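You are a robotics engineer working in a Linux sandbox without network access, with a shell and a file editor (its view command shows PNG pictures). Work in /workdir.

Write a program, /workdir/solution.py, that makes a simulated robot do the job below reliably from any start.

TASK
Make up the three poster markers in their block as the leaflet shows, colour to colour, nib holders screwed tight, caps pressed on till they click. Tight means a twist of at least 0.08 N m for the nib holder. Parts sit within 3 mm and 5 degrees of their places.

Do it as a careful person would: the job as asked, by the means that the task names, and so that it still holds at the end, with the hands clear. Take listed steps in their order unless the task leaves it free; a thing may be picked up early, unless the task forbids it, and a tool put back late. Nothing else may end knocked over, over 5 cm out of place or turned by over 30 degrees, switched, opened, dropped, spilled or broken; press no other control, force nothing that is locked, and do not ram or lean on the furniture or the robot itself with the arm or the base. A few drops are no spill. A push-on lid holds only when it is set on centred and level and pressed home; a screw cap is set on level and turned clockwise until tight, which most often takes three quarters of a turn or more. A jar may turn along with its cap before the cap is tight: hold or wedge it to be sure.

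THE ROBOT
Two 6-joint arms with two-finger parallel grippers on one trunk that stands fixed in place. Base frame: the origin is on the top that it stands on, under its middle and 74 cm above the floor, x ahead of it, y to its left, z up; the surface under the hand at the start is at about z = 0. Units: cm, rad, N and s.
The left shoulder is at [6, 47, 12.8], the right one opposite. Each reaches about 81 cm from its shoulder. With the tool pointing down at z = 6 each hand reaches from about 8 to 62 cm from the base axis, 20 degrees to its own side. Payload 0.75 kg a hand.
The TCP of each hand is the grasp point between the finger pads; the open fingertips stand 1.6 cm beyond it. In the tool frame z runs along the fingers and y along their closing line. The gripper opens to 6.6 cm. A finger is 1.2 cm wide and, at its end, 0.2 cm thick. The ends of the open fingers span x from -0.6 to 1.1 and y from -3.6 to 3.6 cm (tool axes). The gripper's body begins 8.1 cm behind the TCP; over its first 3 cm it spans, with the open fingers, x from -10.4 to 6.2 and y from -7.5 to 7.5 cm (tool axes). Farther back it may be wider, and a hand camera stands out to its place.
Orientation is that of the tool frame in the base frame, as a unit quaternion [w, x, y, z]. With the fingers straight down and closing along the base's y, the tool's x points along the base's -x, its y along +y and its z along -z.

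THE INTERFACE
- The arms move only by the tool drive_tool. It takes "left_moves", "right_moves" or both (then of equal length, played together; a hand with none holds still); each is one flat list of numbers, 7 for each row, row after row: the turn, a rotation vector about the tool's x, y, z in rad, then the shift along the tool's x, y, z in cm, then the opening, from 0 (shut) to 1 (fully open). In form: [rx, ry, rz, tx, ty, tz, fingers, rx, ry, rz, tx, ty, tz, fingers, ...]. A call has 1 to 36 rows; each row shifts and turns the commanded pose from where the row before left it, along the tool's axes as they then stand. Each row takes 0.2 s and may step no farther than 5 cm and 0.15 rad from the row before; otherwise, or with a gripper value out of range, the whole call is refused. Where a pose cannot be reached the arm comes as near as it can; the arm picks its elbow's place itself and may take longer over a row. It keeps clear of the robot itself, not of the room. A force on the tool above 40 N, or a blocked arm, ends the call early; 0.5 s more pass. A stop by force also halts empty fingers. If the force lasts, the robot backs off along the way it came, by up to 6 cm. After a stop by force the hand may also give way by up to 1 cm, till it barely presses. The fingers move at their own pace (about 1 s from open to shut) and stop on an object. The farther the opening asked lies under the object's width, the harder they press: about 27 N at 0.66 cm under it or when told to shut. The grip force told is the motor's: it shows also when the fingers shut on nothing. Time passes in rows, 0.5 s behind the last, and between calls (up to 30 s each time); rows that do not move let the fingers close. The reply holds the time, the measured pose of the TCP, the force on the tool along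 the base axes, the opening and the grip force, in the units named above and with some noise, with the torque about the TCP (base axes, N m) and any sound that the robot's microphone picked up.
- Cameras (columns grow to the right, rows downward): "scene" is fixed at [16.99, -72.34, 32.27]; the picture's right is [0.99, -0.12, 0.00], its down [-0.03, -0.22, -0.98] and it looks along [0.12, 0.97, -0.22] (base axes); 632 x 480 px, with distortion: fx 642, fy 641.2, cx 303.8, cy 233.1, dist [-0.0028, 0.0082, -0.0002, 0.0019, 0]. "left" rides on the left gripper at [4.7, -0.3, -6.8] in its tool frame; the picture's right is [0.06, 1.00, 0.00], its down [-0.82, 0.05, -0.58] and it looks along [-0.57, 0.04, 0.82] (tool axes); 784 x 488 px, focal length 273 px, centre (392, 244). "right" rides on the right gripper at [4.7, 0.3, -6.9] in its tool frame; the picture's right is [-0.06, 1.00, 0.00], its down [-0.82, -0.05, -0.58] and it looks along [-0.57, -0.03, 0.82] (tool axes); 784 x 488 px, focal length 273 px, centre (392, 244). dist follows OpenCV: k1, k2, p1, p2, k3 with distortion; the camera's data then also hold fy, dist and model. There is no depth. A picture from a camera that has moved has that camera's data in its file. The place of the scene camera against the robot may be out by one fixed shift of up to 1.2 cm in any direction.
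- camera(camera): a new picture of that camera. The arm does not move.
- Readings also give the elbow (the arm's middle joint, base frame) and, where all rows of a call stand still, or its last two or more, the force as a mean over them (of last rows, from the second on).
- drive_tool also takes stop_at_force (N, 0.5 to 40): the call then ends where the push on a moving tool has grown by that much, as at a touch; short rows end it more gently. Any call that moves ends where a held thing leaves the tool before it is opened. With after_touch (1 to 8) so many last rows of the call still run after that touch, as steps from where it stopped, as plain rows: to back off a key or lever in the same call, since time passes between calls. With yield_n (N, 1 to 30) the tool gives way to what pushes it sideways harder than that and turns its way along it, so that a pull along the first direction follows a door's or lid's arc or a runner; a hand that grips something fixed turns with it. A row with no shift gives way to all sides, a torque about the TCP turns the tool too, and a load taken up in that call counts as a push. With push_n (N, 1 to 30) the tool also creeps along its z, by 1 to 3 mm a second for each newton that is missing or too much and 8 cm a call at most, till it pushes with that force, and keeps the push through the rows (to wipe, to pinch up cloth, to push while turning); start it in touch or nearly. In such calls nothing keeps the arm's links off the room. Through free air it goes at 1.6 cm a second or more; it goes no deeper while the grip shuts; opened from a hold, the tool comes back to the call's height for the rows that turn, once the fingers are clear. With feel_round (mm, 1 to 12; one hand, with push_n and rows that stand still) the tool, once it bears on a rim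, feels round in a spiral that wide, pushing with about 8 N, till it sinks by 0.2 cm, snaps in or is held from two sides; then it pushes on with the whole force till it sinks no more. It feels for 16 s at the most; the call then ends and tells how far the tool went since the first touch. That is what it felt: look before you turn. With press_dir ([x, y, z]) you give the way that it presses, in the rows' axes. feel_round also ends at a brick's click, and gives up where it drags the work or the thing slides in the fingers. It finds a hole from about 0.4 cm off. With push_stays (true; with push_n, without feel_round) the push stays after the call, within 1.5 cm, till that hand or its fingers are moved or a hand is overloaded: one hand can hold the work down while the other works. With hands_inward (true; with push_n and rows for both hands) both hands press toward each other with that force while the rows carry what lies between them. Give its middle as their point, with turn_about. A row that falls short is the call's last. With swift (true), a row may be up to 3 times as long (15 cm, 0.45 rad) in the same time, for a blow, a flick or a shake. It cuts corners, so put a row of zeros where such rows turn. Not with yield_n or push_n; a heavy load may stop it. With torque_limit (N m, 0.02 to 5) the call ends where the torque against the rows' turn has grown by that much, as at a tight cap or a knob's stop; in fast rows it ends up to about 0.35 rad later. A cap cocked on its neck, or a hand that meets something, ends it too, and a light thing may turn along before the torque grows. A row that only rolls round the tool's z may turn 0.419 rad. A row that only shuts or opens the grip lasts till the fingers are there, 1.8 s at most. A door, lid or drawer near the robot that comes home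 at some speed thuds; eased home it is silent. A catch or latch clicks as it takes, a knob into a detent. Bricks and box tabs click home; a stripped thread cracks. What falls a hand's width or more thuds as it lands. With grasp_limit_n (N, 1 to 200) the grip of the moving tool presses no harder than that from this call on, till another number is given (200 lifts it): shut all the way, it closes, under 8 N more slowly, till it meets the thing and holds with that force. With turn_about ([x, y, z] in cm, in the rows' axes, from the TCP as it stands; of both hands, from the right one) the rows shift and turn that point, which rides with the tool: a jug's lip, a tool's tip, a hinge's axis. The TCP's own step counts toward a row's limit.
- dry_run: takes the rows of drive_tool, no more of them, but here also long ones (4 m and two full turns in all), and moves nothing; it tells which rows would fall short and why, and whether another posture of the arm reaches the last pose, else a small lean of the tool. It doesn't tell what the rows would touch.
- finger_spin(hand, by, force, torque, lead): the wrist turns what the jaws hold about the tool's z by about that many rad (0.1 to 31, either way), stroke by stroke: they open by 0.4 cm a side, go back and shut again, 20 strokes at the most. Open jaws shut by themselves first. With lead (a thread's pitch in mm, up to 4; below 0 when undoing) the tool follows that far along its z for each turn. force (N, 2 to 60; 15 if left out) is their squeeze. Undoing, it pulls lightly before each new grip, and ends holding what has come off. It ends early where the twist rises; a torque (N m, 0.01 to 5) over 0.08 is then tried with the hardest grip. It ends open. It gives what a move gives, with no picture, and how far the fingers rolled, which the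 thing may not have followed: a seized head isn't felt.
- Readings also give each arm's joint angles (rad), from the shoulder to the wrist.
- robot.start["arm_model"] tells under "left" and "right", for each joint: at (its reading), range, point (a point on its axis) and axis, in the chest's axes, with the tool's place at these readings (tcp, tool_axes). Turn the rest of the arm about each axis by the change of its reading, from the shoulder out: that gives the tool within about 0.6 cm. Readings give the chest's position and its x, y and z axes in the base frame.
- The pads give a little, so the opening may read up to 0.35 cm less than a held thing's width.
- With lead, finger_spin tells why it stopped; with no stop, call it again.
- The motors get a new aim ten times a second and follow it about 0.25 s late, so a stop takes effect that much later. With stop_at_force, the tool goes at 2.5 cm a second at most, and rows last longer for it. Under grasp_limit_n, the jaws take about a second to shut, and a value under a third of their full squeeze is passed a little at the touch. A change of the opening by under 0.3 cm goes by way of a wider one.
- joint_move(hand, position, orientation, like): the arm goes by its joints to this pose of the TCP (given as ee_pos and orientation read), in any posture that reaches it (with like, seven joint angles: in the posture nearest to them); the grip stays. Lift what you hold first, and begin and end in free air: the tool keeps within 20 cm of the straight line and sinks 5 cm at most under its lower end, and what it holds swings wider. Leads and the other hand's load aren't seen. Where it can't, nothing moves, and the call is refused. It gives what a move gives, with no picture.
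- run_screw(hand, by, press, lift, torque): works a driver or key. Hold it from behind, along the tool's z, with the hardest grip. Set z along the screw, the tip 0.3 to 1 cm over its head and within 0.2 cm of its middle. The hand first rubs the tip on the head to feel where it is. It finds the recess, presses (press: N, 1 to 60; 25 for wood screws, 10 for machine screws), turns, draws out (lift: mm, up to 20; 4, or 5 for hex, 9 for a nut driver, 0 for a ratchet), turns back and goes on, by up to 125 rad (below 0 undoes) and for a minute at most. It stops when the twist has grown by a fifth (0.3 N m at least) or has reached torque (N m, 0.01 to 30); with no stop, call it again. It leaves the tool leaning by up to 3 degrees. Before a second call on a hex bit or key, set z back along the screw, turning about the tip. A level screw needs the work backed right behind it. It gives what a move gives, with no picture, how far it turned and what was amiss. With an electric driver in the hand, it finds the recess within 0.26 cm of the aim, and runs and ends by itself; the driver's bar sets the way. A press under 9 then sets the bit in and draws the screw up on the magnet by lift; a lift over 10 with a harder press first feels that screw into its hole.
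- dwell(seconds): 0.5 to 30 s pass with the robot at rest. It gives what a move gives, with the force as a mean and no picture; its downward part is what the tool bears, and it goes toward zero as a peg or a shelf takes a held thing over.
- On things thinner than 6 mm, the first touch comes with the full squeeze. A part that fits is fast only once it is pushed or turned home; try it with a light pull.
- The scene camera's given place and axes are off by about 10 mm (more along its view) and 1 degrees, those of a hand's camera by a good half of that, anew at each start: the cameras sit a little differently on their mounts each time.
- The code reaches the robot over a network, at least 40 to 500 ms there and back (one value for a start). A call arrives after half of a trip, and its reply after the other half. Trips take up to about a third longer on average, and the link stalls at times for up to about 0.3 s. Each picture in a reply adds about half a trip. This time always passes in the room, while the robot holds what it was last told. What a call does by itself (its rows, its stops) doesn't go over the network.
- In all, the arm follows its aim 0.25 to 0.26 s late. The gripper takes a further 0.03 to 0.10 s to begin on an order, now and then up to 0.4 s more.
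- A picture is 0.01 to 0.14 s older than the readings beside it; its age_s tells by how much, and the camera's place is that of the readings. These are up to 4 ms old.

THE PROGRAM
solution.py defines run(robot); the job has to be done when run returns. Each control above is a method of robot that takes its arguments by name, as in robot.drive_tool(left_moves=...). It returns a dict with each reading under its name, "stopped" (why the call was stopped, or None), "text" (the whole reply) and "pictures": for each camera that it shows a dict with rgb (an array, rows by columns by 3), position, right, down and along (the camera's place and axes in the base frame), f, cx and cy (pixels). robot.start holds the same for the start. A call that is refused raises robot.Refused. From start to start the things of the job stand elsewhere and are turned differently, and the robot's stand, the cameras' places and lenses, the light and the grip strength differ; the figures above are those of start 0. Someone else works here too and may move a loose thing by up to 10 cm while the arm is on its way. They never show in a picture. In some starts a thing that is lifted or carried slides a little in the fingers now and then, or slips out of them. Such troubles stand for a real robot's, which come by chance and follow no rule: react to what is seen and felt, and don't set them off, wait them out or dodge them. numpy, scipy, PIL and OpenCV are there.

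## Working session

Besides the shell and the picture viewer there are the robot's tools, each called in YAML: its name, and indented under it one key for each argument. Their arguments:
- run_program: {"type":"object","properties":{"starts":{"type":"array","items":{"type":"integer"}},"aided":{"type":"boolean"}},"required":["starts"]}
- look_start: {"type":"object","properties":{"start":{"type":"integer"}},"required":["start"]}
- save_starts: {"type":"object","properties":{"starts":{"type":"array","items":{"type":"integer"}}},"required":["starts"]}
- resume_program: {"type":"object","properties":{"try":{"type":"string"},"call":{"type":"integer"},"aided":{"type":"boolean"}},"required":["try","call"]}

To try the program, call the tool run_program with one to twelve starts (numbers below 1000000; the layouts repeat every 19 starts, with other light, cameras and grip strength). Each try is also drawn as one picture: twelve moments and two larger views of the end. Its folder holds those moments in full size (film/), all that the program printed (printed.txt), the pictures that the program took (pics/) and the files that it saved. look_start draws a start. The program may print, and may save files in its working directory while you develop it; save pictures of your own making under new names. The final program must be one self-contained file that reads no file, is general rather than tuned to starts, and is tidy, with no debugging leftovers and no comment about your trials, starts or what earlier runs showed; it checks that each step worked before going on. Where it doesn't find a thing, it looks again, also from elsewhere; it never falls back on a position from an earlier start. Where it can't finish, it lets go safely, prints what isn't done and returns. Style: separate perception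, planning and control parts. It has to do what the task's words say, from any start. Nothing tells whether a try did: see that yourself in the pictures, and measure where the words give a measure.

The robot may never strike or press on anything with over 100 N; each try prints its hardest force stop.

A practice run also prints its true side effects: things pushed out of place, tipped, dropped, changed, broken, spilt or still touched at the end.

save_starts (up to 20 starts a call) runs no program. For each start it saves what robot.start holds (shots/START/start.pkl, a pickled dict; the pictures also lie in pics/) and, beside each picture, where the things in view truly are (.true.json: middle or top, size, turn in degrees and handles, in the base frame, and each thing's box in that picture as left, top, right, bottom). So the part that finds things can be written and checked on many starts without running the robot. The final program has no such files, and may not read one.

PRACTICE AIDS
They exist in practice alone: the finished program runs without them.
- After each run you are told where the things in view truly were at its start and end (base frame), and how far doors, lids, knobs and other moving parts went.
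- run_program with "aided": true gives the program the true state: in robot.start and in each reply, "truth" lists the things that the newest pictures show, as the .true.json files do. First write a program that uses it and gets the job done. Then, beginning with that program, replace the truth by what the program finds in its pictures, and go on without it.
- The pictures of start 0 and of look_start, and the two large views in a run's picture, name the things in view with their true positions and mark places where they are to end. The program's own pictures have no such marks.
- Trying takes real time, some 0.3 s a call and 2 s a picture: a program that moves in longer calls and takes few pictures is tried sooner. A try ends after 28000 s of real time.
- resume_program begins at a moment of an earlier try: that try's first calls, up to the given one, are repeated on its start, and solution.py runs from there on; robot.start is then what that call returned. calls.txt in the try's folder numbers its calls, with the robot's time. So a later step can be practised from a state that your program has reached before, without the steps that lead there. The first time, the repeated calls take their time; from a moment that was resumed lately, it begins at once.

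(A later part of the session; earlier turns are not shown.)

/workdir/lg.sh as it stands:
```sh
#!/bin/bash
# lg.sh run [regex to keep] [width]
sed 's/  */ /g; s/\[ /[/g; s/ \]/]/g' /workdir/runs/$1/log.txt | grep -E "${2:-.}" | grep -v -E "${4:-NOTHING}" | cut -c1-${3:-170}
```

run_program:
  starts: [38,39,40,41,42,43,44,45]
  aided: true

```text
start 38: the program ran to its end; ended at 708 s after 334 calls; force stops 1, the hardest at 40 N; side effects: poster ink blue is still touched; picture: runs/040_start38/film.png
truly, at the start (base frame, cm): marker block middle [24.8, 9.0, 1.7], turned 165.0 degrees; marker barrel middle [32.3, 35.0, 1.1], turned -85.0 degrees; ink cartridge middle [30.9, -19.4, 6.4], turned -75.0 degrees; marker barrel middle [17.8, 21.4, 1.1], turned -116.0 degrees; ink cartridge middle [32.1, -23.8, 6.4], turned -75.0 degrees; marker barrel middle [38.4, 28.3, 1.1], turned -104.0 degrees; ink cartridge middle [29.7, -15.1, 6.4], turned -75.0 degrees; nib holder middle [22.9, -10.1, 2.7], turned -55.0 degrees; marker cap middle [46.6, 0.8, 1.6], turned 56.0 degrees; nib holder middle [29.9, -6.6, 2.7], turned 134.0 degrees; marker cap middle [46.1, 5.5, 1.6], turned 71.0 degrees; nib holder middle [9.9, 0.5, 2.7], turned 100.0 degrees; marker cap middle [36.0, -3.9, 1.6], turned -21.0 degrees; cartridge holder middle [30.9, -19.4, 2.0], turned -75.0 degrees; memo cube middle [36.0, -32.0, 2.5], turned -94.0 degrees; memo cube middle [26.5, -31.5, 2.5], turned -87.0 degrees
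truly, at the end (base frame, cm): marker block middle [24.8, 9.0, 1.7], turned 165.0 degrees; marker barrel middle [30.8, 7.4, 5.9], turned 165.0 degrees; ink cartridge middle [30.8, 7.4, 7.0], turned -88.0 degrees; marker barrel middle [24.8, 9.0, 5.9], turned 165.0 degrees; ink cartridge middle [20.1, -56.0, 34.3], turned -31.0 degrees; marker barrel middle [18.8, 10.6, 5.9], turned -105.0 degrees; ink cartridge middle [29.6, -15.1, 6.4], turned -76.0 degrees; nib holder middle [22.9, -10.1, 2.7], turned -55.0 degrees; marker cap middle [46.6, 0.8, 1.6], turned 56.0 degrees; nib holder middle [29.9, -6.6, 2.7], turned 134.0 degrees; marker cap middle [46.1, 5.5, 1.6], turned 71.0 degrees; nib holder middle [9.9, 0.5, 2.7], turned 100.0 degrees; marker cap middle [36.0, -3.9, 1.6], turned -21.0 degrees; memo cube middle [26.0, -41.0, 2.5], turned -85.0 degrees; display base middle [29.5, -60.0, 1.8], turned -90.0 degrees; memo cube middle [35.5, -41.5, 2.5], turned -96.0 degrees
Setback: the blue barrel slipped out of the fingers.
Setback: the blue cartridge slipped out of the fingers.
Setback: the place for the blue cartridge is not where it was.
Setback: the place for the blue cartridge is not where it was.
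Setback: the right arm does not reach.
Setback: the place for the blue cartridge is not where it was.
Setback: the right arm was stopped.
Setback: the place for the blue cartridge is not where it was.
Setback: the right arm does not reach.
Setback: row 1 steps farther than a row can; nothing moved.
Setback: row 1 steps farther than a row can; nothing moved.
EXC

start 39: the program ran to its end; ended at 624 s after 271 calls; force stops 0; side effects: none; picture: runs/040_start39/film.png
truly, at the start (base frame, cm): marker block middle [33.0, 8.1, 1.7], turned -88.0 degrees; marker barrel middle [28.8, 41.7, 1.1], turned -76.0 degrees; ink cartridge middle [37.9, -11.0, 6.4], turned -90.0 degrees; marker barrel middle [19.6, 21.2, 1.1], turned -100.0 degrees; ink cartridge middle [37.9, -15.5, 6.4], turned -90.0 degrees; marker barrel middle [18.9, 33.8, 1.1], turned -98.0 degrees; ink cartridge middle [37.9, -6.5, 6.4], turned -90.0 degrees; nib holder middle [24.7, 6.6, 2.7], turned -1.0 degrees; marker cap middle [22.9, 11.0, 1.6], turned -63.0 degrees; nib holder middle [16.0, -16.0, 2.7], turned -91.0 degrees; marker cap middle [22.2, -9.0, 1.6], turned 58.0 degrees; nib holder middle [52.7, -23.2, 2.7], turned -56.0 degrees; marker cap middle [22.1, -17.5, 1.6], turned -127.0 degrees; memo cube middle [36.0, -27.0, 2.5], turned -94.0 degrees; cartridge holder middle [37.9, -11.0, 2.0], turned -90.0 degrees; memo cube middle [26.5, -26.5, 2.5], turned -87.0 degrees
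truly, at the end (base frame, cm): marker block middle [33.0, 8.1, 1.7], turned -88.0 degrees; marker barrel middle [32.8, 14.2, 5.9], turned -88.0 degrees; ink cartridge middle [32.7, 14.3, 7.0], turned -174.0 degrees; marker barrel middle [33.0, 8.1, 5.9], turned -178.0 degrees; ink cartridge middle [32.9, 8.1, 7.0], turned -110.0 degrees; marker barrel middle [33.2, 1.9, 5.9], turned -88.0 degrees; ink cartridge middle [27.0, -12.1, 0.6], turned -142.0 degrees; nib holder middle [24.7, 6.6, 2.7], turned -1.0 degrees; marker cap middle [22.9, 11.0, 1.6], turned -63.0 degrees; nib holder middle [16.0, -16.0, 2.7], turned -91.0 degrees; marker cap middle [22.1, -9.1, 1.6], turned 57.0 degrees; nib holder middle [52.7, -23.2, 2.7], turned -56.0 degrees; marker cap middle [22.1, -17.5, 1.6], turned -127.0 degrees; memo cube middle [26.0, -36.0, 2.5], turned -85.0 degrees; memo cube middle [35.5, -36.5, 2.5], turned -96.0 degrees; memo cube middle [26.5, -26.5, 2.5], turned -87.0 degrees
Setback: the green barrel slipped out of the fingers.
Setback: the green cartridge slipped out of the fingers.
Setback: no grip takes the green cartridge to its place.
Setback: no grip takes the green cartridge to its place.
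Setback: no grip takes the green cartridge to its place.
Setback: no grip takes the green cartridge to its place.
Setback: no grip takes the green cartridge to its place.
Not done: green cartridge, red nib holder, green nib holder, blue nib holder, red cap, green cap, blue cap.

start 40: the program ran to its end; ended at 556 s after 276 calls; force stops 0; side effects: none; picture: runs/040_start40/film.png
truly, at the start (base frame, cm): marker block middle [28.5, 4.0, 1.7], turned 128.0 degrees; marker barrel middle [18.5, 28.7, 1.1], turned -78.0 degrees; ink cartridge middle [39.0, -18.5, 6.4], turned -67.0 degrees; marker barrel middle [37.1, 21.1, 1.1], turned -106.0 degrees; ink cartridge middle [40.8, -22.7, 6.4], turned -67.0 degrees; marker barrel middle [40.2, 28.3, 1.1], turned -114.0 degrees; ink cartridge middle [37.3, -14.4, 6.4], turned -67.0 degrees; nib holder middle [48.5, -12.6, 2.7], turned -34.0 degrees; marker cap middle [47.7, -34.4, 1.6], turned 178.0 degrees; nib holder middle [27.9, -10.9, 2.7], turned -44.0 degrees; marker cap middle [11.5, -10.4, 1.6], turned 158.0 degrees; nib holder middle [49.5, 8.3, 2.7], turned 32.0 degrees; marker cap middle [25.3, -17.3, 1.6], turned -118.0 degrees; cartridge holder middle [39.0, -18.5, 2.0], turned -67.0 degrees; memo cube middle [26.5, -31.5, 2.5], turned -87.0 degrees; memo cube middle [36.0, -32.0, 2.5], turned -94.0 degrees
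truly, at the end (base frame, cm): marker block middle [28.5, 4.0, 1.7], turned 128.0 degrees; marker barrel middle [32.3, -0.9, 5.9], turned 128.0 degrees; ink cartridge middle [32.3, -1.0, 7.0], turned -60.0 degrees; marker barrel middle [28.5, 4.1, 5.9], turned 128.0 degrees; ink cartridge middle [28.5, 4.1, 7.0], turned -30.0 degrees; marker barrel middle [24.7, 9.0, 5.9], turned -52.0 degrees; ink cartridge middle [28.1, -3.9, 0.6], turned -144.0 degrees; nib holder middle [48.5, -12.6, 2.7], turned -34.0 degrees; marker cap middle [47.7, -34.4, 1.6], turned 178.0 degrees; nib holder middle [27.9, -10.9, 2.7], turned -44.0 degrees; marker cap middle [11.5, -10.4, 1.6], turned 158.0 degrees; nib holder middle [49.5, 8.3, 2.7], turned 32.0 degrees; marker cap middle [25.3, -17.3, 1.6], turned -118.0 degrees; memo cube middle [26.0, -41.0, 2.5], turned -85.0 degrees; memo cube middle [35.5, -41.5, 2.5], turned -96.0 degrees; memo cube middle [26.5, -31.5, 2.5], turned -87.0 degrees
Setback: the blue barrel slipped out of the fingers.
Setback: the green cartridge slipped out of the fingers.
Setback: no grip takes the green cartridge to its place.
Setback: no grip takes the green cartridge to its place.
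Setback: no grip takes the green cartridge to its place.
Setback: no grip takes the green cartridge to its place.
Setback: no grip takes the green cartridge to its place.
Not done: green cartridge, red nib holder, green nib holder, blue nib holder, red cap, green cap, blue cap.

start 41: the program ran to its end; ended at 1004 s after 440 calls; force stops 0; side effects: none; picture: runs/040_start41/film.png
truly, at the start (base frame, cm): marker block middle [27.3, 15.3, 1.7], turned -21.0 degrees; marker barrel middle [27.7, 39.0, 1.1], turned -97.0 degrees; ink cartridge middle [39.9, -15.3, 6.4], turned -101.0 degrees; marker barrel middle [27.1, 28.3, 1.1], turned -90.0 degrees; ink cartridge middle [39.0, -19.7, 6.4], turned -101.0 degrees; marker barrel middle [42.2, 26.0, 1.1], turned -88.0 degrees; ink cartridge middle [40.8, -10.9, 6.4], turned -101.0 degrees; nib holder middle [31.0, 3.8, 2.7], turned -161.0 degrees; marker cap middle [23.5, 4.3, 1.6], turned 93.0 degrees; nib holder middle [25.6, -6.2, 2.7], turned 156.0 degrees; marker cap middle [29.3, -15.1, 1.6], turned 156.0 degrees; nib holder middle [15.5, -10.4, 2.7], turned -173.0 degrees; marker cap middle [36.3, 0.1, 1.6], turned -60.0 degrees; cartridge holder middle [39.9, -15.3, 2.0], turned -101.0 degrees; marker leaflet middle [58.9, 10.0, 13.3], turned -91.0 degrees; memo cube middle [36.0, -27.0, 2.5], turned -94.0 degrees
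truly, at the end (base frame, cm): marker block middle [27.3, 15.2, 1.7], turned -21.0 degrees; marker barrel middle [21.5, 17.4, 5.9], turned -21.0 degrees; ink cartridge middle [40.6, -14.9, 4.6], turned -179.0 degrees; marker barrel middle [27.3, 15.2, 5.9], turned 159.0 degrees; ink cartridge middle [27.2, 15.2, 7.0], turned 72.0 degrees; marker barrel middle [33.1, 13.0, 5.9], turned 159.0 degrees; ink cartridge middle [33.1, 13.1, 7.0], turned -56.0 degrees; nib holder middle [31.0, 3.8, 2.7], turned -161.0 degrees; marker cap middle [23.5, 4.3, 1.6], turned 93.0 degrees; nib holder middle [25.6, -6.2, 2.7], turned 156.0 degrees; marker cap middle [29.3, -15.1, 1.6], turned 156.0 degrees; nib holder middle [15.5, -10.4, 2.7], turned -173.0 degrees; marker cap middle [36.3, 0.1, 1.6], turned -60.0 degrees; memo cube middle [26.0, -36.0, 2.5], turned -85.0 degrees; memo cube middle [35.5, -36.5, 2.5], turned -96.0 degrees; memo cube middle [26.5, -26.5, 2.5], turned -87.0 degrees
Setback: the red barrel is not in its place.
Setback: the red barrel is not where it was.
Setback: the left arm does not reach.
Setback: the red barrel is not where it was.
Setback: the red cartridge slipped out of the fingers.
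Setback: no grip takes the red cartridge to its place.
Setback: no grip takes the red cartridge to its place.
Setback: no grip takes the red cartridge to its place.
Setback: no grip takes the red cartridge to its place.
Setback: no grip takes the red cartridge to its place.
Not done: red cartridge, red nib holder, green nib holder, blue nib holder, red cap, green cap, blue cap.

start 42: the program ran to its end; ended at 814 s after 371 calls; force stops 0; side effects: none; picture: runs/040_start42/film.png
truly, at the start (base frame, cm): marker block middle [26.7, -7.9, 1.7], turned -71.0 degrees; marker barrel middle [37.8, 34.5, 1.1], turned -73.0 degrees; ink cartridge middle [39.9, -18.0, 6.4], turned -99.0 degrees; marker barrel middle [34.2, 11.0, 1.1], turned -55.0 degrees; ink cartridge middle [39.2, -22.5, 6.4], turned -99.0 degrees; marker barrel middle [19.5, 14.3, 1.1], turned -63.0 degrees; ink cartridge middle [40.6, -13.6, 6.4], turned -99.0 degrees; nib holder middle [20.4, 7.2, 2.7], turned 99.0 degrees; marker cap middle [47.8, -21.2, 1.6], turned 86.0 degrees; nib holder middle [35.3, 17.9, 2.7], turned 9.0 degrees; marker cap middle [46.7, -6.9, 1.6], turned 52.0 degrees; nib holder middle [39.8, 3.9, 2.7], turned 59.0 degrees; marker cap middle [9.2, -16.1, 1.6], turned 25.0 degrees; cartridge holder middle [39.9, -18.0, 2.0], turned -99.0 degrees; memo cube middle [36.0, -32.0, 2.5], turned -94.0 degrees; memo cube middle [26.5, -31.5, 2.5], turned -87.0 degrees
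truly, at the end (base frame, cm): marker block middle [26.7, -8.0, 1.7], turned -72.0 degrees; marker barrel middle [24.7, -2.1, 5.9], turned 108.0 degrees; ink cartridge middle [34.4, -10.4, 0.6], turned -159.0 degrees; marker barrel middle [26.7, -7.9, 5.9], turned -72.0 degrees; ink cartridge middle [26.7, -7.9, 7.0], turned -80.0 degrees; marker barrel middle [28.7, -13.9, 5.9], turned 18.0 degrees; ink cartridge middle [28.6, -13.8, 7.0], turned -103.0 degrees; nib holder middle [20.4, 7.2, 2.7], turned 99.0 degrees; marker cap middle [47.8, -21.2, 1.6], turned 86.0 degrees; nib holder middle [35.3, 17.9, 2.7], turned 9.0 degrees; marker cap middle [46.7, -6.9, 1.6], turned 52.0 degrees; nib holder middle [39.8, 3.9, 2.7], turned 59.0 degrees; marker cap middle [9.2, -16.1, 1.6], turned 25.0 degrees; memo cube middle [26.0, -41.0, 2.5], turned -85.0 degrees; memo cube middle [35.5, -41.5, 2.5], turned -96.0 degrees; memo cube middle [26.5, -31.5, 2.5], turned -87.0 degrees
Setback: the blue barrel slipped out of the fingers.
Setback: the red cartridge slipped out of the fingers.
Setback: the green cartridge is not where it was.
Setback: the red cartridge is not in its place.
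Setback: no grip takes the red cartridge to its place.
Setback: no grip takes the red cartridge to its place.
Setback: no grip takes the red cartridge to its place.
Setback: no grip takes the red cartridge to its place.
Setback: no grip takes the red cartridge to its place.
Not done: red cartridge, red nib holder, green nib holder, blue nib holder, red cap, green cap, blue cap.

start 43: the program ran to its end; ended at 1697 s after 657 calls; force stops 0; side effects: none; picture: runs/040_start43/film.png
truly, at the start (base frame, cm): marker block middle [14.6, -2.6, 1.7], turned -71.0 degrees; marker barrel middle [19.8, 33.8, 1.1], turned -78.0 degrees; ink cartridge middle [41.5, -11.3, 6.4], turned -86.0 degrees; marker barrel middle [33.3, 22.2, 1.1], turned -98.0 degrees; ink cartridge middle [41.9, -15.8, 6.4], turned -86.0 degrees; marker barrel middle [32.8, 33.4, 1.1], turned -110.0 degrees; ink cartridge middle [41.2, -6.8, 6.4], turned -86.0 degrees; nib holder middle [12.4, -21.1, 2.7], turned 153.0 degrees; marker cap middle [46.6, 8.9, 1.6], turned -122.0 degrees; nib holder middle [17.5, 14.1, 2.7], turned -122.0 degrees; marker cap middle [42.5, 0.1, 1.6], turned 63.0 degrees; nib holder middle [35.4, 3.9, 2.7], turned 162.0 degrees; marker cap middle [33.6, -9.1, 1.6], turned 130.0 degrees; cartridge holder middle [41.5, -11.3, 2.0], turned -86.0 degrees; memo cube middle [36.0, -27.0, 2.5], turned -94.0 degrees; memo cube middle [26.5, -26.5, 2.5], turned -87.0 degrees
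truly, at the end (base frame, cm): marker block middle [14.6, -2.6, 1.7], turned -72.0 degrees; marker barrel middle [12.6, 3.3, 5.9], turned 107.0 degrees; marker barrel middle [5.9, -5.9, 1.2], turned -9.0 degrees; marker barrel middle [16.5, -8.4, 5.9], turned 108.0 degrees; nib holder middle [12.6, 3.3, 12.7], turned 147.0 degrees; marker cap middle [46.6, 8.9, 1.6], turned -122.0 degrees; nib holder middle [4.9, -12.6, 1.2], turned -8.0 degrees; marker cap middle [42.5, 0.1, 1.6], turned 63.0 degrees; nib holder middle [16.5, -8.4, 12.7], turned 180.0 degrees; marker cap middle [33.6, -9.1, 1.6], turned 130.0 degrees; memo cube middle [26.0, -36.0, 2.5], turned -85.0 degrees; memo cube middle [35.5, -36.5, 2.5], turned -96.0 degrees; memo cube middle [26.5, -26.5, 2.5], turned -87.0 degrees; memo cube middle [36.0, -27.0, 2.5], turned -94.0 degrees; display base middle [29.5, -55.0, 1.8], turned -90.0 degrees; divider middle [41.6, -51.0, 2.3], turned -90.0 degrees
Setback: the blue barrel slipped out of the fingers.
Setback: the green nib holder slipped out of the fingers.
Setback: the green nib holder is not where it was.
Setback: the blue nib holder is not in its place.
Setback: the blue nib holder is not in its place.
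Setback: the blue nib holder is not in its place.
Setback: the blue nib holder is not in its place.
Setback: the blue nib holder is not in its place.
Not done: blue nib holder, red cap, green cap, blue cap.

start 44: the program ran to its end; ended at 918 s after 386 calls; force stops 0; side effects: none; picture: runs/040_start44/film.png
truly, at the start (base frame, cm): marker block middle [20.0, 17.5, 1.7], turned -52.0 degrees; marker barrel middle [34.5, 46.1, 1.1], turned -80.0 degrees; ink cartridge middle [40.4, -9.7, 6.4], turned -91.0 degrees; marker barrel middle [39.8, 31.4, 1.1], turned -92.0 degrees; ink cartridge middle [40.3, -14.2, 6.4], turned -91.0 degrees; marker barrel middle [20.3, 35.3, 1.1], turned -75.0 degrees; ink cartridge middle [40.5, -5.2, 6.4], turned -91.0 degrees; nib holder middle [36.8, 22.5, 2.7], turned -3.0 degrees; marker cap middle [48.2, 22.9, 1.6], turned 56.0 degrees; nib holder middle [39.0, 13.2, 2.7], turned 146.0 degrees; marker cap middle [37.6, 2.6, 1.6], turned 18.0 degrees; nib holder middle [48.2, 14.5, 2.7], turned -158.0 degrees; marker cap middle [30.9, -3.6, 1.6], turned 53.0 degrees; cartridge holder middle [40.4, -9.7, 2.0], turned -91.0 degrees; memo cube middle [26.5, -21.5, 2.5], turned -87.0 degrees; memo cube middle [36.0, -22.0, 2.5], turned -94.0 degrees
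truly, at the end (base frame, cm): marker block middle [20.0, 17.5, 1.7], turned -52.0 degrees; marker barrel middle [16.2, 22.3, 5.9], turned -52.0 degrees; ink cartridge middle [16.1, 22.4, 7.0], turned -95.0 degrees; marker barrel middle [20.0, 17.5, 5.9], turned 128.0 degrees; ink cartridge middle [12.0, 15.4, 2.6], turned -84.0 degrees; marker barrel middle [23.8, 12.6, 5.9], turned 128.0 degrees; ink cartridge middle [23.9, 12.7, 7.0], turned -97.0 degrees; nib holder middle [36.8, 22.5, 2.7], turned -3.0 degrees; marker cap middle [48.2, 22.9, 1.6], turned 56.0 degrees; nib holder middle [39.0, 13.2, 2.7], turned 146.0 degrees; marker cap middle [37.6, 2.6, 1.6], turned 18.0 degrees; nib holder middle [48.2, 14.5, 2.7], turned -158.0 degrees; marker cap middle [30.9, -3.6, 1.6], turned 53.0 degrees; memo cube middle [26.0, -31.0, 2.5], turned -85.0 degrees; display base middle [29.5, -50.0, 1.8], turned -90.0 degrees; memo cube middle [35.5, -31.5, 2.5], turned -96.0 degrees
Setback: the green barrel slipped out of the fingers.
Setback: the blue cartridge is not in its place.
Setback: the blue cartridge is not in its place.
Setback: the blue cartridge is not in its place.
Setback: the blue cartridge is not in its place.
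Setback: the blue cartridge is not in its place.
Not done: blue cartridge, red nib holder, green nib holder, blue nib holder, red cap, green cap, blue cap.

start 45: the program ran to its end; ended at 939 s after 518 calls; force stops 4, the hardest at 42 N; side effects: none; picture: runs/040_start45/film.png
truly, at the start (base frame, cm): marker block middle [22.8, 8.2, 1.7], turned -83.0 degrees; marker barrel middle [20.0, 33.6, 1.1], turned -115.0 degrees; ink cartridge middle [33.1, -14.7, 6.4], turned -86.0 degrees; marker barrel middle [25.8, 22.0, 1.1], turned -84.0 degrees; ink cartridge middle [33.4, -19.2, 6.4], turned -86.0 degrees; marker barrel middle [32.5, 28.4, 1.1], turned -102.0 degrees; ink cartridge middle [32.7, -10.2, 6.4], turned -86.0 degrees; nib holder middle [7.0, 9.7, 2.7], turned -151.0 degrees; marker cap middle [36.0, 3.3, 1.6], turned -167.0 degrees; nib holder middle [23.2, -8.9, 2.7], turned -66.0 degrees; marker cap middle [26.4, -23.6, 1.6], turned 154.0 degrees; nib holder middle [40.2, -19.2, 2.7], turned -16.0 degrees; marker cap middle [35.3, -1.2, 1.6], turned -9.0 degrees; marker leaflet middle [51.9, 16.7, 13.3], turned -95.0 degrees; cartridge holder middle [33.1, -14.7, 2.0], turned -86.0 degrees; memo cube middle [31.0, -32.0, 2.5], turned -94.0 degrees
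truly, at the end (base frame, cm): marker block middle [23.0, 8.2, 1.7], turned -85.0 degrees; marker barrel middle [22.4, 14.4, 5.9], turned 4.0 degrees; marker barrel middle [23.0, 8.3, 5.9], turned 95.0 degrees; ink cartridge middle [23.0, 8.3, 7.0], turned -62.0 degrees; marker barrel middle [23.6, 2.1, 5.9], turned 94.0 degrees; nib holder middle [22.4, 14.4, 12.7], turned -144.0 degrees; marker cap middle [36.0, 3.3, 1.6], turned -167.0 degrees; nib holder middle [23.2, -8.9, 2.7], turned -66.0 degrees; marker cap middle [26.4, -23.6, 1.6], turned 154.0 degrees; nib holder middle [23.6, 2.1, 12.7], turned 2.0 degrees; marker cap middle [35.3, -1.2, 1.6], turned -9.0 degrees; memo cube middle [30.5, -41.5, 2.5], turned -96.0 degrees; memo cube middle [31.0, -32.0, 2.5], turned -94.0 degrees; memo cube middle [21.5, -31.5, 2.5], turned -87.0 degrees; marker leaflet middle [51.9, 16.7, 13.3], turned -95.0 degrees; divider middle [36.6, -56.0, 2.3], turned -90.0 degrees
Setback: the green barrel is not where it was.
Setback: the red barrel slipped out of the fingers.
Setback: the green cartridge slipped out of the fingers.
Setback: the left arm was stopped.
Setback: the left arm was stopped.
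Setback: the left arm was stopped.
Setback: the left arm was stopped.
Setback: the red nib holder is not where it was.
Setback: no grip takes the blue nib holder to its place.
Setback: no grip takes the blue nib holder to its place.
Setback: no grip takes the blue nib holder to its place.
EXC
```

```bash
cd /workdir; cp solution_039.py solution.py; for s in 38 39 40 41 42 43 44 45; do echo "== $s"; ./lg.sh 040_start$s 'FAULTS|DROP|PRINT|SEARCH|PLAN.*inf' 200 | uniq -f3 | awk '{k=$4 $5 $6 $7; c[k]++; if (c[k]<=2) print}' | cut -c1-210 | head -22; done
```

```text
== 38
[4 3s 5] FAULTS {'cap': [1, 0.0], 'cartridge': [1, 0.7157055300796166], 'nib holder': [2, 0.7804595068488697], 'barrel': [1, 0.0]}
[52 108s 147] DROP blue barrel at [13.53 23.98 3.32] share 0.00
[54 110s 150] PRINT Setback: the blue barrel slipped out of the fingers.
[58 116s 155] SEARCH [('barrel', 'blue')]
[68 136s 181] SEARCHED [] [('green cap', [36.1, -3.8, 1.6], True, 8.5), ('blue cap', [46.3, 5.8, 1.6], True, 7.7), ('red cap', [46.8, 1.0, 1.6], True, 6.3), ('blue nib holder', [30.0, -6.5, 2.7], True
[133 260s 346] DROP blue cartridge at [27.08 3.07 15.76] share 0.72
[135 262s 348] PRINT Setback: the blue cartridge slipped out of the fingers.
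[138 266s 351] SEARCH [('cartridge', 'blue')]
[148 285s 378] SEARCHED [] [('green cap', [36.1, -3.8, 1.6], True, 8.5), ('blue cap', [46.3, 5.8, 1.6], True, 7.7), ('red cap', [46.8, 1.0, 1.6], True, 6.3), ('blue nib holder', [30.0, -6.5, 2.7], Tru
[159 311s 411] PRINT Setback: the place for the blue cartridge is not where it was.
[161 314s 414] SEARCH []
[185 368s 505] PRINT Setback: the place for the blue cartridge is not where it was.
[186 370s 506] SEARCH []
[214 436s 612] PRINT Setback: the right arm does not reach.
[266 564s 807] PRINT Setback: the right arm was stopped.
[330 706s 1031] PRINT Setback: row 1 steps farther than a row can; nothing moved.
[331 707s 1033] PRINT Setback: row 1 steps farther than a row can; nothing moved.
== 39
[4 3s 6] FAULTS {'barrel': [0, 0.0], 'nib holder': [1, 0.2730171433641997], 'cartridge': [2, 0.0], 'cap': [0, 0.913578688333965]}
[35 88s 111] DROP green barrel at [13.4 34.58 3.64] share 0.00
[37 91s 114] PRINT Setback: the green barrel slipped out of the fingers.
[41 98s 121] SEARCH [('barrel', 'green')]
[51 122s 150] SEARCHED [] [('blue cap', [22.1, -9.0, 1.6], True, 5.6), ('green nib holder', [52.6, -23.3, 2.7], True, 4.8), ('red cartridge', [37.8, -11.0, 6.3], True, 4.5), ('green cap', [22.0, -17.4
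[192 429s 550] DROP green cartridge at [37.86 -6.99 5.89] share 0.00
[194 433s 553] PRINT Setback: the green cartridge slipped out of the fingers.
[198 440s 559] SEARCH [('cartridge', 'green')]
[219 493s 623] SEARCHED [] [('blue cap', [22.1, -9.0, 1.6], True, 5.6), ('green nib holder', [52.6, -23.3, 2.7], True, 4.8), ('green cap', [22.0, -17.4, 1.6], True, 4.4), ('blue nib holder', [15.9, -1
[219 493s 623] PLAN green cartridge [26.8 -11.96 0.62] cost inf 0s
[219 493s 623] PRINT Setback: no grip takes the green cartridge to its place.
[221 499s 628] SEARCH []
[232 526s 661] PLAN green cartridge [26.8 -11.96 0.62] cost inf 0s
[232 526s 661] PRINT Setback: no grip takes the green cartridge to its place.
[234 531s 664] SEARCH []
[271 623s 767] PRINT Not done: green cartridge, red nib holder, green nib holder, blue nib holder, red cap, green cap, blue cap.
== 40
[4 2s 6] FAULTS {'cartridge': [0, 0.18584310035712948], 'barrel': [1, 0.0], 'nib holder': [2, 0.6261929127634895], 'cap': [0, 0.2356398531374745]}
[56 115s 153] DROP blue barrel at [32.19 22.81 3.64] share 0.00
[58 117s 156] PRINT Setback: the blue barrel slipped out of the fingers.
[62 122s 161] SEARCH [('barrel', 'blue')]
[72 142s 186] SEARCHED [] [('green nib holder', [50.0, 9.2, 2.7], True, 5.6), ('blue nib holder', [28.4, -10.5, 2.7], True, 5.6), ('green cap', [25.9, -17.0, 1.6], True, 5.3), ('blue cap', [12.1, -10.
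[122 243s 309] DROP green cartridge at [35.43 -12.23 9.25] share 0.19
[124 245s 312] PRINT Setback: the green cartridge slipped out of the fingers.
[128 251s 317] SEARCH [('cartridge', 'green')]
[149 297s 373] SEARCHED [] [('green nib holder', [50.0, 9.2, 2.7], True, 5.6), ('blue nib holder', [28.4, -10.5, 2.7], True, 5.6), ('green cap', [25.9, -17.0, 1.6], True, 5.3), ('blue cap', [12.1, -10
[149 297s 373] PLAN green cartridge [28.62 -3.51 0.62] cost inf 0s
[188 366s 467] PRINT Setback: no grip takes the green cartridge to its place.
[192 372s 473] SEARCH []
[213 416s 532] PLAN green cartridge [28.62 -3.51 0.62] cost inf 0s
[213 416s 532] PRINT Setback: no grip takes the green cartridge to its place.
[215 422s 537] SEARCH []
[276 556s 694] PRINT Not done: green cartridge, red nib holder, green nib holder, blue nib holder, red cap, green cap, blue cap.
== 41
[4 3s 5] FAULTS {'nib holder': [0, 0.6182625423456024], 'cartridge': [1, 0.33353733202531577], 'barrel': [2, 0.8956575368277431], 'cap': [1, 0.8100548367812594]}
[85 185s 243] DROP red barrel at [18.64 16.83 7.3] share 0.90
[100 206s 279] PRINT Setback: the red barrel is not in its place.
[104 212s 285] SEARCH [('barrel', 'red')]
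[137 301s 401] SEARCHED [] [('green cap', [36.9, -0.1, 1.6], True, 9.6), ('red cap', [24.3, 4.2, 1.6], True, 7.4), ('blue cap', [29.9, -15.3, 1.6], True, 6.2), ('blue nib holder', [26.2, -6.3, 2.7], T
[139 313s 412] PRINT Setback: the red barrel is not where it was.
[143 319s 418] SEARCH [('barrel', 'red')]
[175 405s 535] SEARCHED [] [('green cap', [36.9, -0.1, 1.6], True, 9.6), ('red cap', [24.3, 4.2, 1.6], True, 7.4), ('blue cap', [29.9, -15.3, 1.6], True, 6.2), ('blue nib holder', [26.2, -6.3, 2.7], T
[202 479s 643] PRINT Setback: the left arm does not reach.
[205 483s 646] SEARCH []
[300 692s 914] DROP red cartridge at [40.55 -8.58 7.01] share 0.33
[306 702s 923] SEARCH [('cartridge', 'red')]
[316 724s 953] PLAN red cartridge [41.61 -16.02 4.03] cost inf 1s
[352 795s 1046] PRINT Setback: no grip takes the red cartridge to its place.
[356 803s 1053] SEARCH []
[377 850s 1113] PLAN red cartridge [41.61 -16.02 4.03] cost inf 1s
[377 850s 1113] PRINT Setback: no grip takes the red cartridge to its place.
[440 1003s 1300] PRINT Not done: red cartridge, red nib holder, green nib holder, blue nib holder, red cap, green cap, blue cap.
== 42
[4 2s 5] FAULTS {'cartridge': [0, 0.19536330483584385], 'barrel': [1, 0.4519580735761135], 'nib holder': [0, 0.5450930702604907], 'cap': [1, 0.0]}
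[71 150s 196] DROP blue barrel at [20.76 2.36 10.98] share 0.45
[73 152s 199] PRINT Setback: the blue barrel slipped out of the fingers.
[77 159s 205] SEARCH [('barrel', 'blue')]
[87 179s 233] SEARCHED [] [('green nib holder', [40.1, 3.9, 2.7], True, 7.8), ('blue cap', [47.2, -6.9, 1.6], True, 4.8), ('blue nib holder', [35.7, 17.9, 2.7], True, 4.5), ('green cap', [9.7, -16.3, 
[153 308s 399] DROP red cartridge at [38.93 -15.83 7.] share 0.20
[155 310s 401] PRINT Setback: the red cartridge slipped out of the fingers.
[159 317s 408] SEARCH [('cartridge', 'red')]
[202 430s 566] SEARCHED [('cartridge', 'red')] [('green nib holder', [40.1, 3.9, 2.7], True, 7.8), ('blue cap', [47.2, -6.9, 1.6], True, 4.8), ('blue nib holder', [35.7, 17.9, 2.7], True, 4.5), ('gree
[224 480s 628] PRINT Setback: the green cartridge is not where it was.
[228 486s 634] SEARCH [('cartridge', 'red'), ('cartridge', 'green')]
[271 596s 781] SEARCHED [('cartridge', 'red')] [('green nib holder', [40.1, 3.9, 2.7], True, 7.8), ('blue cap', [47.2, -6.9, 1.6], True, 4.8), ('blue nib holder', [35.7, 17.9, 2.7], True, 4.5), ('gree
[294 650s 847] PRINT Setback: the red cartridge is not in its place.
[298 656s 853] SEARCH [('cartridge', 'red')]
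[319 702s 913] SEARCHED [] [('green nib holder', [40.1, 3.9, 2.7], True, 7.8), ('blue cap', [47.2, -6.9, 1.6], True, 4.8), ('blue nib holder', [35.7, 17.9, 2.7], True, 4.5), ('green cap', [9.7, -16.3,
[319 702s 913] PLAN red cartridge [34.87 -10.26 0.61] cost inf 0s
[319 702s 913] PRINT Setback: no grip takes the red cartridge to its place.
[321 707s 918] SEARCH []
[332 730s 947] PLAN red cartridge [34.87 -10.26 0.61] cost inf 0s
[332 730s 947] PRINT Setback: no grip takes the red cartridge to its place.
[334 734s 950] SEARCH []
[371 814s 1044] PRINT Not done: red cartridge, red nib holder, green nib holder, blue nib holder, red cap, green cap, blue cap.
== 43
[4 3s 6] FAULTS {'nib holder': [1, 0.43046442830473597], 'cap': [2, 0.8913429443016392], 'barrel': [1, 0.15282291253675362], 'cartridge': [0, 0.2833205749216974]}
[55 148s 185] DROP blue barrel at [27.34 21.04 4.06] share 0.15
[57 151s 188] PRINT Setback: the blue barrel slipped out of the fingers.
[61 159s 195] SEARCH [('barrel', 'blue')]
[71 183s 226] SEARCHED [] [('green cap', [33.7, -9.3, 1.6], True, 9.6), ('red cap', [46.8, 8.5, 1.6], True, 8.4), ('green nib holder', [35.6, 3.6, 2.7], True, 8.2), ('blue cap', [42.7, -0.3, 1.6], Tru
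[120 307s 379] DROP red cartridge at [39.31 -9.92 4.08] share 0.28
[252 587s 792] DROP green nib holder at [23.83 0.91 12.28] share 0.43
[254 590s 796] PRINT Setback: the green nib holder slipped out of the fingers.
[258 598s 803] SEARCH [('nib holder', 'green')]
[268 623s 834] SEARCHED [] [('green cap', [33.7, -9.3, 1.6], True, 9.6), ('red cap', [46.8, 8.5, 1.6], True, 8.4), ('blue cap', [42.7, -0.3, 1.6], True, 5.6), ('blue nib holder', [17.7, 13.9, 2.7], Tr
[271 639s 854] PRINT Setback: the green nib holder is not where it was.
[274 645s 858] SEARCH [('nib holder', 'green')]
[452 1055s 1487] PRINT Setback: the blue nib holder is not in its place.
[456 1064s 1497] SEARCH [('nib holder', 'blue')]
[499 1194s 1660] SEARCHED [('nib holder', 'blue')] [('green cap', [33.7, -9.3, 1.6], True, 9.6), ('red cap', [46.8, 8.5, 1.6], True, 8.4), ('blue cap', [42.7, -0.3, 1.6], True, 5.6)]
[506 1220s 1686] SEARCH [('nib holder', 'blue')]
[549 1350s 1837] SEARCHED [('nib holder', 'blue')] [('green cap', [33.7, -9.3, 1.6], True, 9.6), ('red cap', [46.8, 8.5, 1.6], True, 8.4), ('blue cap', [42.7, -0.3, 1.6], True, 5.6)]
[657 1696s 2241] PRINT Not done: blue nib holder, red cap, green cap, blue cap.
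== 44
[4 2s 5] FAULTS {'cap': [1, 0.2843765210907929], 'cartridge': [0, 0.0], 'barrel': [0, 0.6254200527116353], 'nib holder': [0, 0.28918458730395735]}
[34 80s 109] DROP green barrel at [21.4 20.81 5.68] share 0.63
[36 83s 113] PRINT Setback: the green barrel slipped out of the fingers.
[40 89s 118] SEARCH [('barrel', 'green')]
[50 112s 148] SEARCHED [] [('blue cap', [37.2, 2.7, 1.6], True, 8.8), ('green cap', [30.6, -3.5, 1.6], True, 7.3), ('red nib holder', [36.4, 22.6, 2.6], True, 6.7), ('red cap', [47.7, 23.1, 1.6], True
[116 250s 316] DROP blue cartridge at [39.84 -14.23 4.69] share 0.00
[141 290s 375] PRINT Setback: the blue cartridge is not in its place.
[145 296s 381] SEARCH [('cartridge', 'blue')]
[188 411s 534] SEARCHED [('cartridge', 'blue')] [('blue cap', [37.2, 2.7, 1.6], True, 8.8), ('green cap', [30.6, -3.5, 1.6], True, 7.3), ('red nib holder', [36.4, 22.6, 2.6], True, 6.7), ('red cap', [
[231 499s 645] PRINT Setback: the blue cartridge is not in its place.
[235 506s 653] SEARCH [('cartridge', 'blue')]
[278 618s 793] SEARCHED [('cartridge', 'blue')] [('blue cap', [37.2, 2.7, 1.6], True, 8.8), ('green cap', [30.6, -3.5, 1.6], True, 7.3), ('red nib holder', [36.4, 22.6, 2.6], True, 6.7), ('red cap', [
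[386 918s 1136] PRINT Not done: blue cartridge, red nib holder, green nib holder, blue nib holder, red cap, green cap, blue cap.
== 45
[4 2s 5] FAULTS {'nib holder': [0, 0.0], 'barrel': [2, 0.2760277257158503], 'cartridge': [2, 0.7866702774816939], 'cap': [0, 0.6756906791522743]}
[29 68s 98] PRINT Setback: the green barrel is not where it was.
[33 74s 103] SEARCH [('barrel', 'green')]
[43 93s 130] SEARCHED [] [('red cap', [36.3, 3.2, 1.6], True, 9.3), ('green cap', [35.6, -1.2, 1.6], True, 9.0), ('blue cap', [26.4, -23.5, 1.6], True, 4.9), ('blue nib holder', [23.5, -8.8, 2.7], Tru
[103 205s 270] DROP red barrel at [17.11 33.86 4.09] share 0.28
[105 207s 272] PRINT Setback: the red barrel slipped out of the fingers.
[109 213s 278] SEARCH [('barrel', 'red')]
[119 231s 303] SEARCHED [] [('red cap', [36.3, 3.2, 1.6], True, 9.3), ('green cap', [35.6, -1.2, 1.6], True, 9.0), ('blue cap', [26.4, -23.5, 1.6], True, 4.9), ('blue nib holder', [23.5, -8.8, 2.7], T
[188 356s 464] DROP green cartridge at [26.72 -1.69 11.72] share 0.79
[190 358s 466] PRINT Setback: the green cartridge slipped out of the fingers.
[193 362s 470] SEARCH [('cartridge', 'green')]
[229 432s 561] DROP red nib holder at [7.38 9.87 2.48] share 0.00
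[239 445s 585] PRINT Setback: the left arm was stopped.
[241 447s 590] SEARCH []
[260 480s 652] PRINT Setback: the left arm was stopped.
[262 483s 657] SEARCH []
[329 599s 864] PRINT Setback: the red nib holder is not where it was.
[333 604s 869] SEARCH [('nib holder', 'red')]
[411 738s 1074] PLAN blue nib holder [23.45 -8.84 2.65] cost inf 2s
[490 878s 1290] PLAN blue nib holder [23.45 -8.84 2.65] cost inf 3s
[490 878s 1290] PRINT Setback: no grip takes the blue nib holder to its place.
[504 907s 1327] PRINT Setback: no grip takes the blue nib holder to its place.
```

```bash
cd /workdir
./lg.sh 040_start43 . 190 | awk -F'[][ ]' '$2>=395 && $2<=453' | cut -c1-190 | head -70
```

```text
[395 927s 1267] slide l [14.43 -3.06 14.73] err [0.04 -0.04 0.13] [-0.2 -0.1 0.2] F [1.2 -4.7 0.5] w 2.28 q2 1.03
[395 927s 1267] ENTERED blue nib holder [0.06 0.03 12.18]
[398 933s 1275] slide l [14.44 -3.06 14.23] err [-0.01 0.03 0.11] [-0.1 0. 0.1] F [-0.1 -0.8 -1.] w 2.28 q2 1.05
[399 935s 1279] slide l [14.46 -3.06 13.43] err [0.02 -0.09 0.42] [-0.5 -0.2 0.] F [-0.1 -0.8 -0.7] w 2.28 q2 1.07
[399 935s 1279] LOWERED blue nib holder [0.12 -0. 11.16]
[402 940s 1285] slide l [14.36 -3.13 18.73] err [-0.08 -0.06 0.54] [-0.6 -0.2 -0.1] F [-0.1 -4.1 1.4] w 3.36 q2 0.88
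[403 940s 1287] fit_marker [-0.04 -0.13 -0.06] [0.8 -0.5 -0.8] share 0.69 n 99 at [14.56 -2.73 5.94] block[14.6, -2.6, 1.7] t0 barrel[14.6, -2.5, 5.9] t0 tridge[14.6, -2.5, 7.0] t0 holder[14
[403 940s 1287] paint blue nib holder 0.89 1.00
[403 940s 1287] presence blue nib holder 0.89
[403 940s 1287] SNAP
[403 940s 1287] SCREW blue nib holder
[404 947s 1293] travel l err [-0.22 0.41 -0.02]
[405 953s 1299] travel r err [0.04 0.14 -0.2]
[406 953s 1301] fit_marker [0. 0.11 0.11] [0.1 0.4 -0.4] share 0.78 n 108 at [14.72 -2.63 6.11] block[14.6, -2.6, 1.7] t0 barrel[14.6, -2.5, 5.9] t0 tridge[14.6, -2.5, 7.0] t0 holder[14.6, -
[406 953s 1301] paint blue nib holder 0.90 1.00
[406 953s 1301] presence blue nib holder 0.90
[407 956s 1303] slide r [14.79 -2.35 15.66] err [0.02 0.08 0.06] [-0.1 -0.2 0.2] F [1.6 6.1 2.6] w 3.36 q2 1.33
[410 962s 1310] slide r [14.79 -2.35 13.46] err [0.03 0.09 -0.16] [0.1 -0.1 0.1] F [-0.2 -1.3 -1.4] w 3.36 q2 1.40
[413 969s 1318] slide r [14.56 -2.96 13.46] err [0.03 -0.03 0.04] [0.1 0. 0.] F [0.9 2.8 -1.1] w 3.36 q2 1.43
[414 971s 1320] shut 2.21 17.6
[416 977s 1334] stroke False quickly 42 43 0.90 [14.77 -3.02 13.35] T [0.05 0.02]
[418 984s 1342] shut 2.28 17.7
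[420 992s 1360] stroke False quickly 42 43 1.80 [14.79 -2.95 13.02] T [0.05 0.02 0.08]
[423 1000s 1369] slide r [14.56 -2.96 13.46] err [0.01 0.13 -0.02] [0.2 0.1 -0.2] F [0.5 2.2 -2.] w 3.36 q2 1.43
[424 1002s 1371] shut 2.28 17.4
[426 1010s 1386] stroke False quickly 42 43 2.71 [14.76 -2.92 13.42] T [0.05 0.02 0.08 0.02]
[428 1015s 1393] shut 2.21 19.1
[450 1053s 1481] stroke True gently 35 43 3.01 [15. -2.83 13.71] T [0.03 0.04 0.04 0.06 0. 0.03 0.03 0.08 0.06 0.11 0.19 0.2]
[451 1055s 1485] slide r [14.97 -2.86 18.21] err [-0.2 0.01 0.18] [0. -0. -0.] F [0.3 3.1 0.9] w 3.36 q2 1.30
[452 1055s 1487] fit_marker [-0.67 0.04 -0.01] [-0. -0. 0.] share 0.03 n 4 at [14.44 -2.06 5.99] block[14.6, -2.6, 1.7] t0
[452 1055s 1487] PRINT Setback: the blue nib holder is not in its place.
[452 1055s 1487] SNAP
```

```bash
cd /workdir && ./lg.sh 040_start38 . 170 | awk -F'[][ ]' '($2>=147 && $2<=162) || $2>=318' | cut -c1-170 | grep -v SEARCHED | head -70
```

```text
[148 285s 376] TRUTH {'marker barrel[30.8, 7.4, 5.9]': 0, 'ink cartridge[30.8, 7.4, 7.0]': 0, 'marker barrel[24.8, 9.0, 5.9]': 0, 'ink cartridge[27.3, 3.0, 5.8]': 0, 'mar
[148 285s 378] SNAP
[148 285s 382] PLAN blue cartridge [27.31 2.46 6.35] r24/10.7 cost 0.2 4s
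[149 296s 390] travel r err [-0.18 0.09 0.03]
[150 296s 391] fit_loose [0.04 0.75 -0.57] [2.6 -1.6 -14.8] share 0.81 n 61
[150 296s 391] paint blue cartridge 0.98 0.83
[151 298s 392] slide r [26.57 2.05 13.7] err [-0.02 0.1 0.05] [0.3 0. 0.1] F [-0.4 1.5 1.1] w 3.51 q2 1.51
[153 300s 395] slide r [27.09 2.9 11.74] err [0.06 0.05 0.04] [0.2 0. -0.2] F [0.3 1.7 2.] w 3.51 q2 1.49
[154 302s 397] shut 1.13 21.1
[155 304s 400] slide r [27.23 2.92 16.49] err [-0.06 -0.11 -0.99] [-1.3 0.5 -0.1] F [-2. -5.6 -4.4] w 1.13 q2 1.39
[156 308s 405] travel r err [0.16 0.02 0.31]
[157 308s 406] fit_held [-0.05 -0.03 0.13] [-0.8 2.2 0.4] share 0.94 n 92
[157 308s 406] fit_block None
[157 308s 406] fit_marker [0.8 -1.13 0.01] [0. 0. -0.2] share 0.19 n 11 at [23.8 7.79 6.01] block[24.8, 9.0, 1.7] t0 barrel[24.8, 9.0, 5.9] t0
[158 311s 409] travel r err [-0.15 0. 0.3]
[159 311s 411] fit_held [0. -0. -0.] [0. -0. -0.] share 0.90 n 87
[159 311s 411] fit_block None
[159 311s 411] fit_marker [-0.32 -1.09 0.02] [0. -0.1 -0.2] share 0.18 n 13 at [24.86 7.47 6.02] block[24.8, 9.0, 1.7] t0 barrel[24.8, 9.0, 5.9] t0
[159 311s 411] PRINT Setback: the place for the blue cartridge is not where it was.
[159 311s 411] SNAP
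[161 314s 414] SEARCH []
[318 689s 1004] fit_held [0.14 0.01 0.17] [0.3 -2.5 -0.1] share 0.87 n 92
[318 689s 1004] fit_block [0.03 0.98 -0.12] [-0. 0.1 -0.5] share 0.81 n 35
[318 689s 1004] fit_marker [0.05 -0.69 0.02] [0. -0.2 -0.4] share 0.92 n 31 at [24.79 9. 6.02] block[24.8, 9.0, 1.7] t0 barrel[24.8, 9.0, 5.9] t0
[318 689s 1004] ENTER blue cartridge
[319 690s 1007] << {} right hand out of reach, approached as far as the arm can: row 3 (row 3: the arm would meet the other arm; short by 1.4 cm and 0.0 rad)
[320 692s 1008] << {} right hand out of reach, approached as far as the arm can: row 3 (row 3: the arm would meet the other arm; short by 1.5 cm and 0.017 rad)
[321 693s 1010] << {} right hand out of reach, approached as far as the arm can: row 4 (row 4: the arm would meet the other arm; short by 1.3 cm and 0.017 rad)
[321 693s 1010] slide r [24.79 8.78 24.81] err [-3.07 -8.78 0.78] [-8.7 3.1 -0.] F [-3.2 -9.9 -4.1] w 1.13 q2 1.00
[321 693s 1010] PRINT Setback: the right arm does not reach.
[321 693s 1010] SNAP
[323 696s 1014] SEARCH []
[324 700s 1019] travel l err [-0.16 0.18 -0.06]
[327 705s 1027] << {} right hand out of reach, approached as far as the arm can: row 2 (row 2: joint 5 at its end (1 is at the shoulder); short by 1.5 cm and 0.017 rad)
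[329 706s 1030] << {} right hand out of reach, approached as far as the arm can: row 1 (row 1: joint 5 at its end (1 is at the shoulder); short by 3.3 cm and 0.122 rad)
[330 706s 1031] PRINT Setback: row 1 steps farther than a row can; nothing moved.
[330 706s 1031] SNAP
[331 707s 1032] SEARCH []
[331 707s 1033] PRINT Setback: row 1 steps farther than a row can; nothing moved.
[331 707s 1033] SNAP
[332 708s 1034] Traceback (most recent call last):
 File "solution.py", line 2369, in run
 try: experiment(job)
 ~~~~~~~~~~^^^^^
 File "solution.py", line 2366, in experiment
 job.carry_out()
 ~~~~~~~~~~~~~^^
 File "solution.py", line 2073, in carry_out
 self.search()
 ~~~~~~~~~~~^^
 File "solution.py", line 2320, in g
 if before: before(self,*a)
 ~~~~~~^^^^^^^^^
 File "solution.py", line 2363, in <lambda>
 traced(Job,'search',lambda s: limit(s,0))
 ~~~~~^^^^^
 File "solution.py", line 2362, in limit
 if s.nset>CFG.get('setbacks',99): raise Stop()
 ^^^^^^^^^^^^
```

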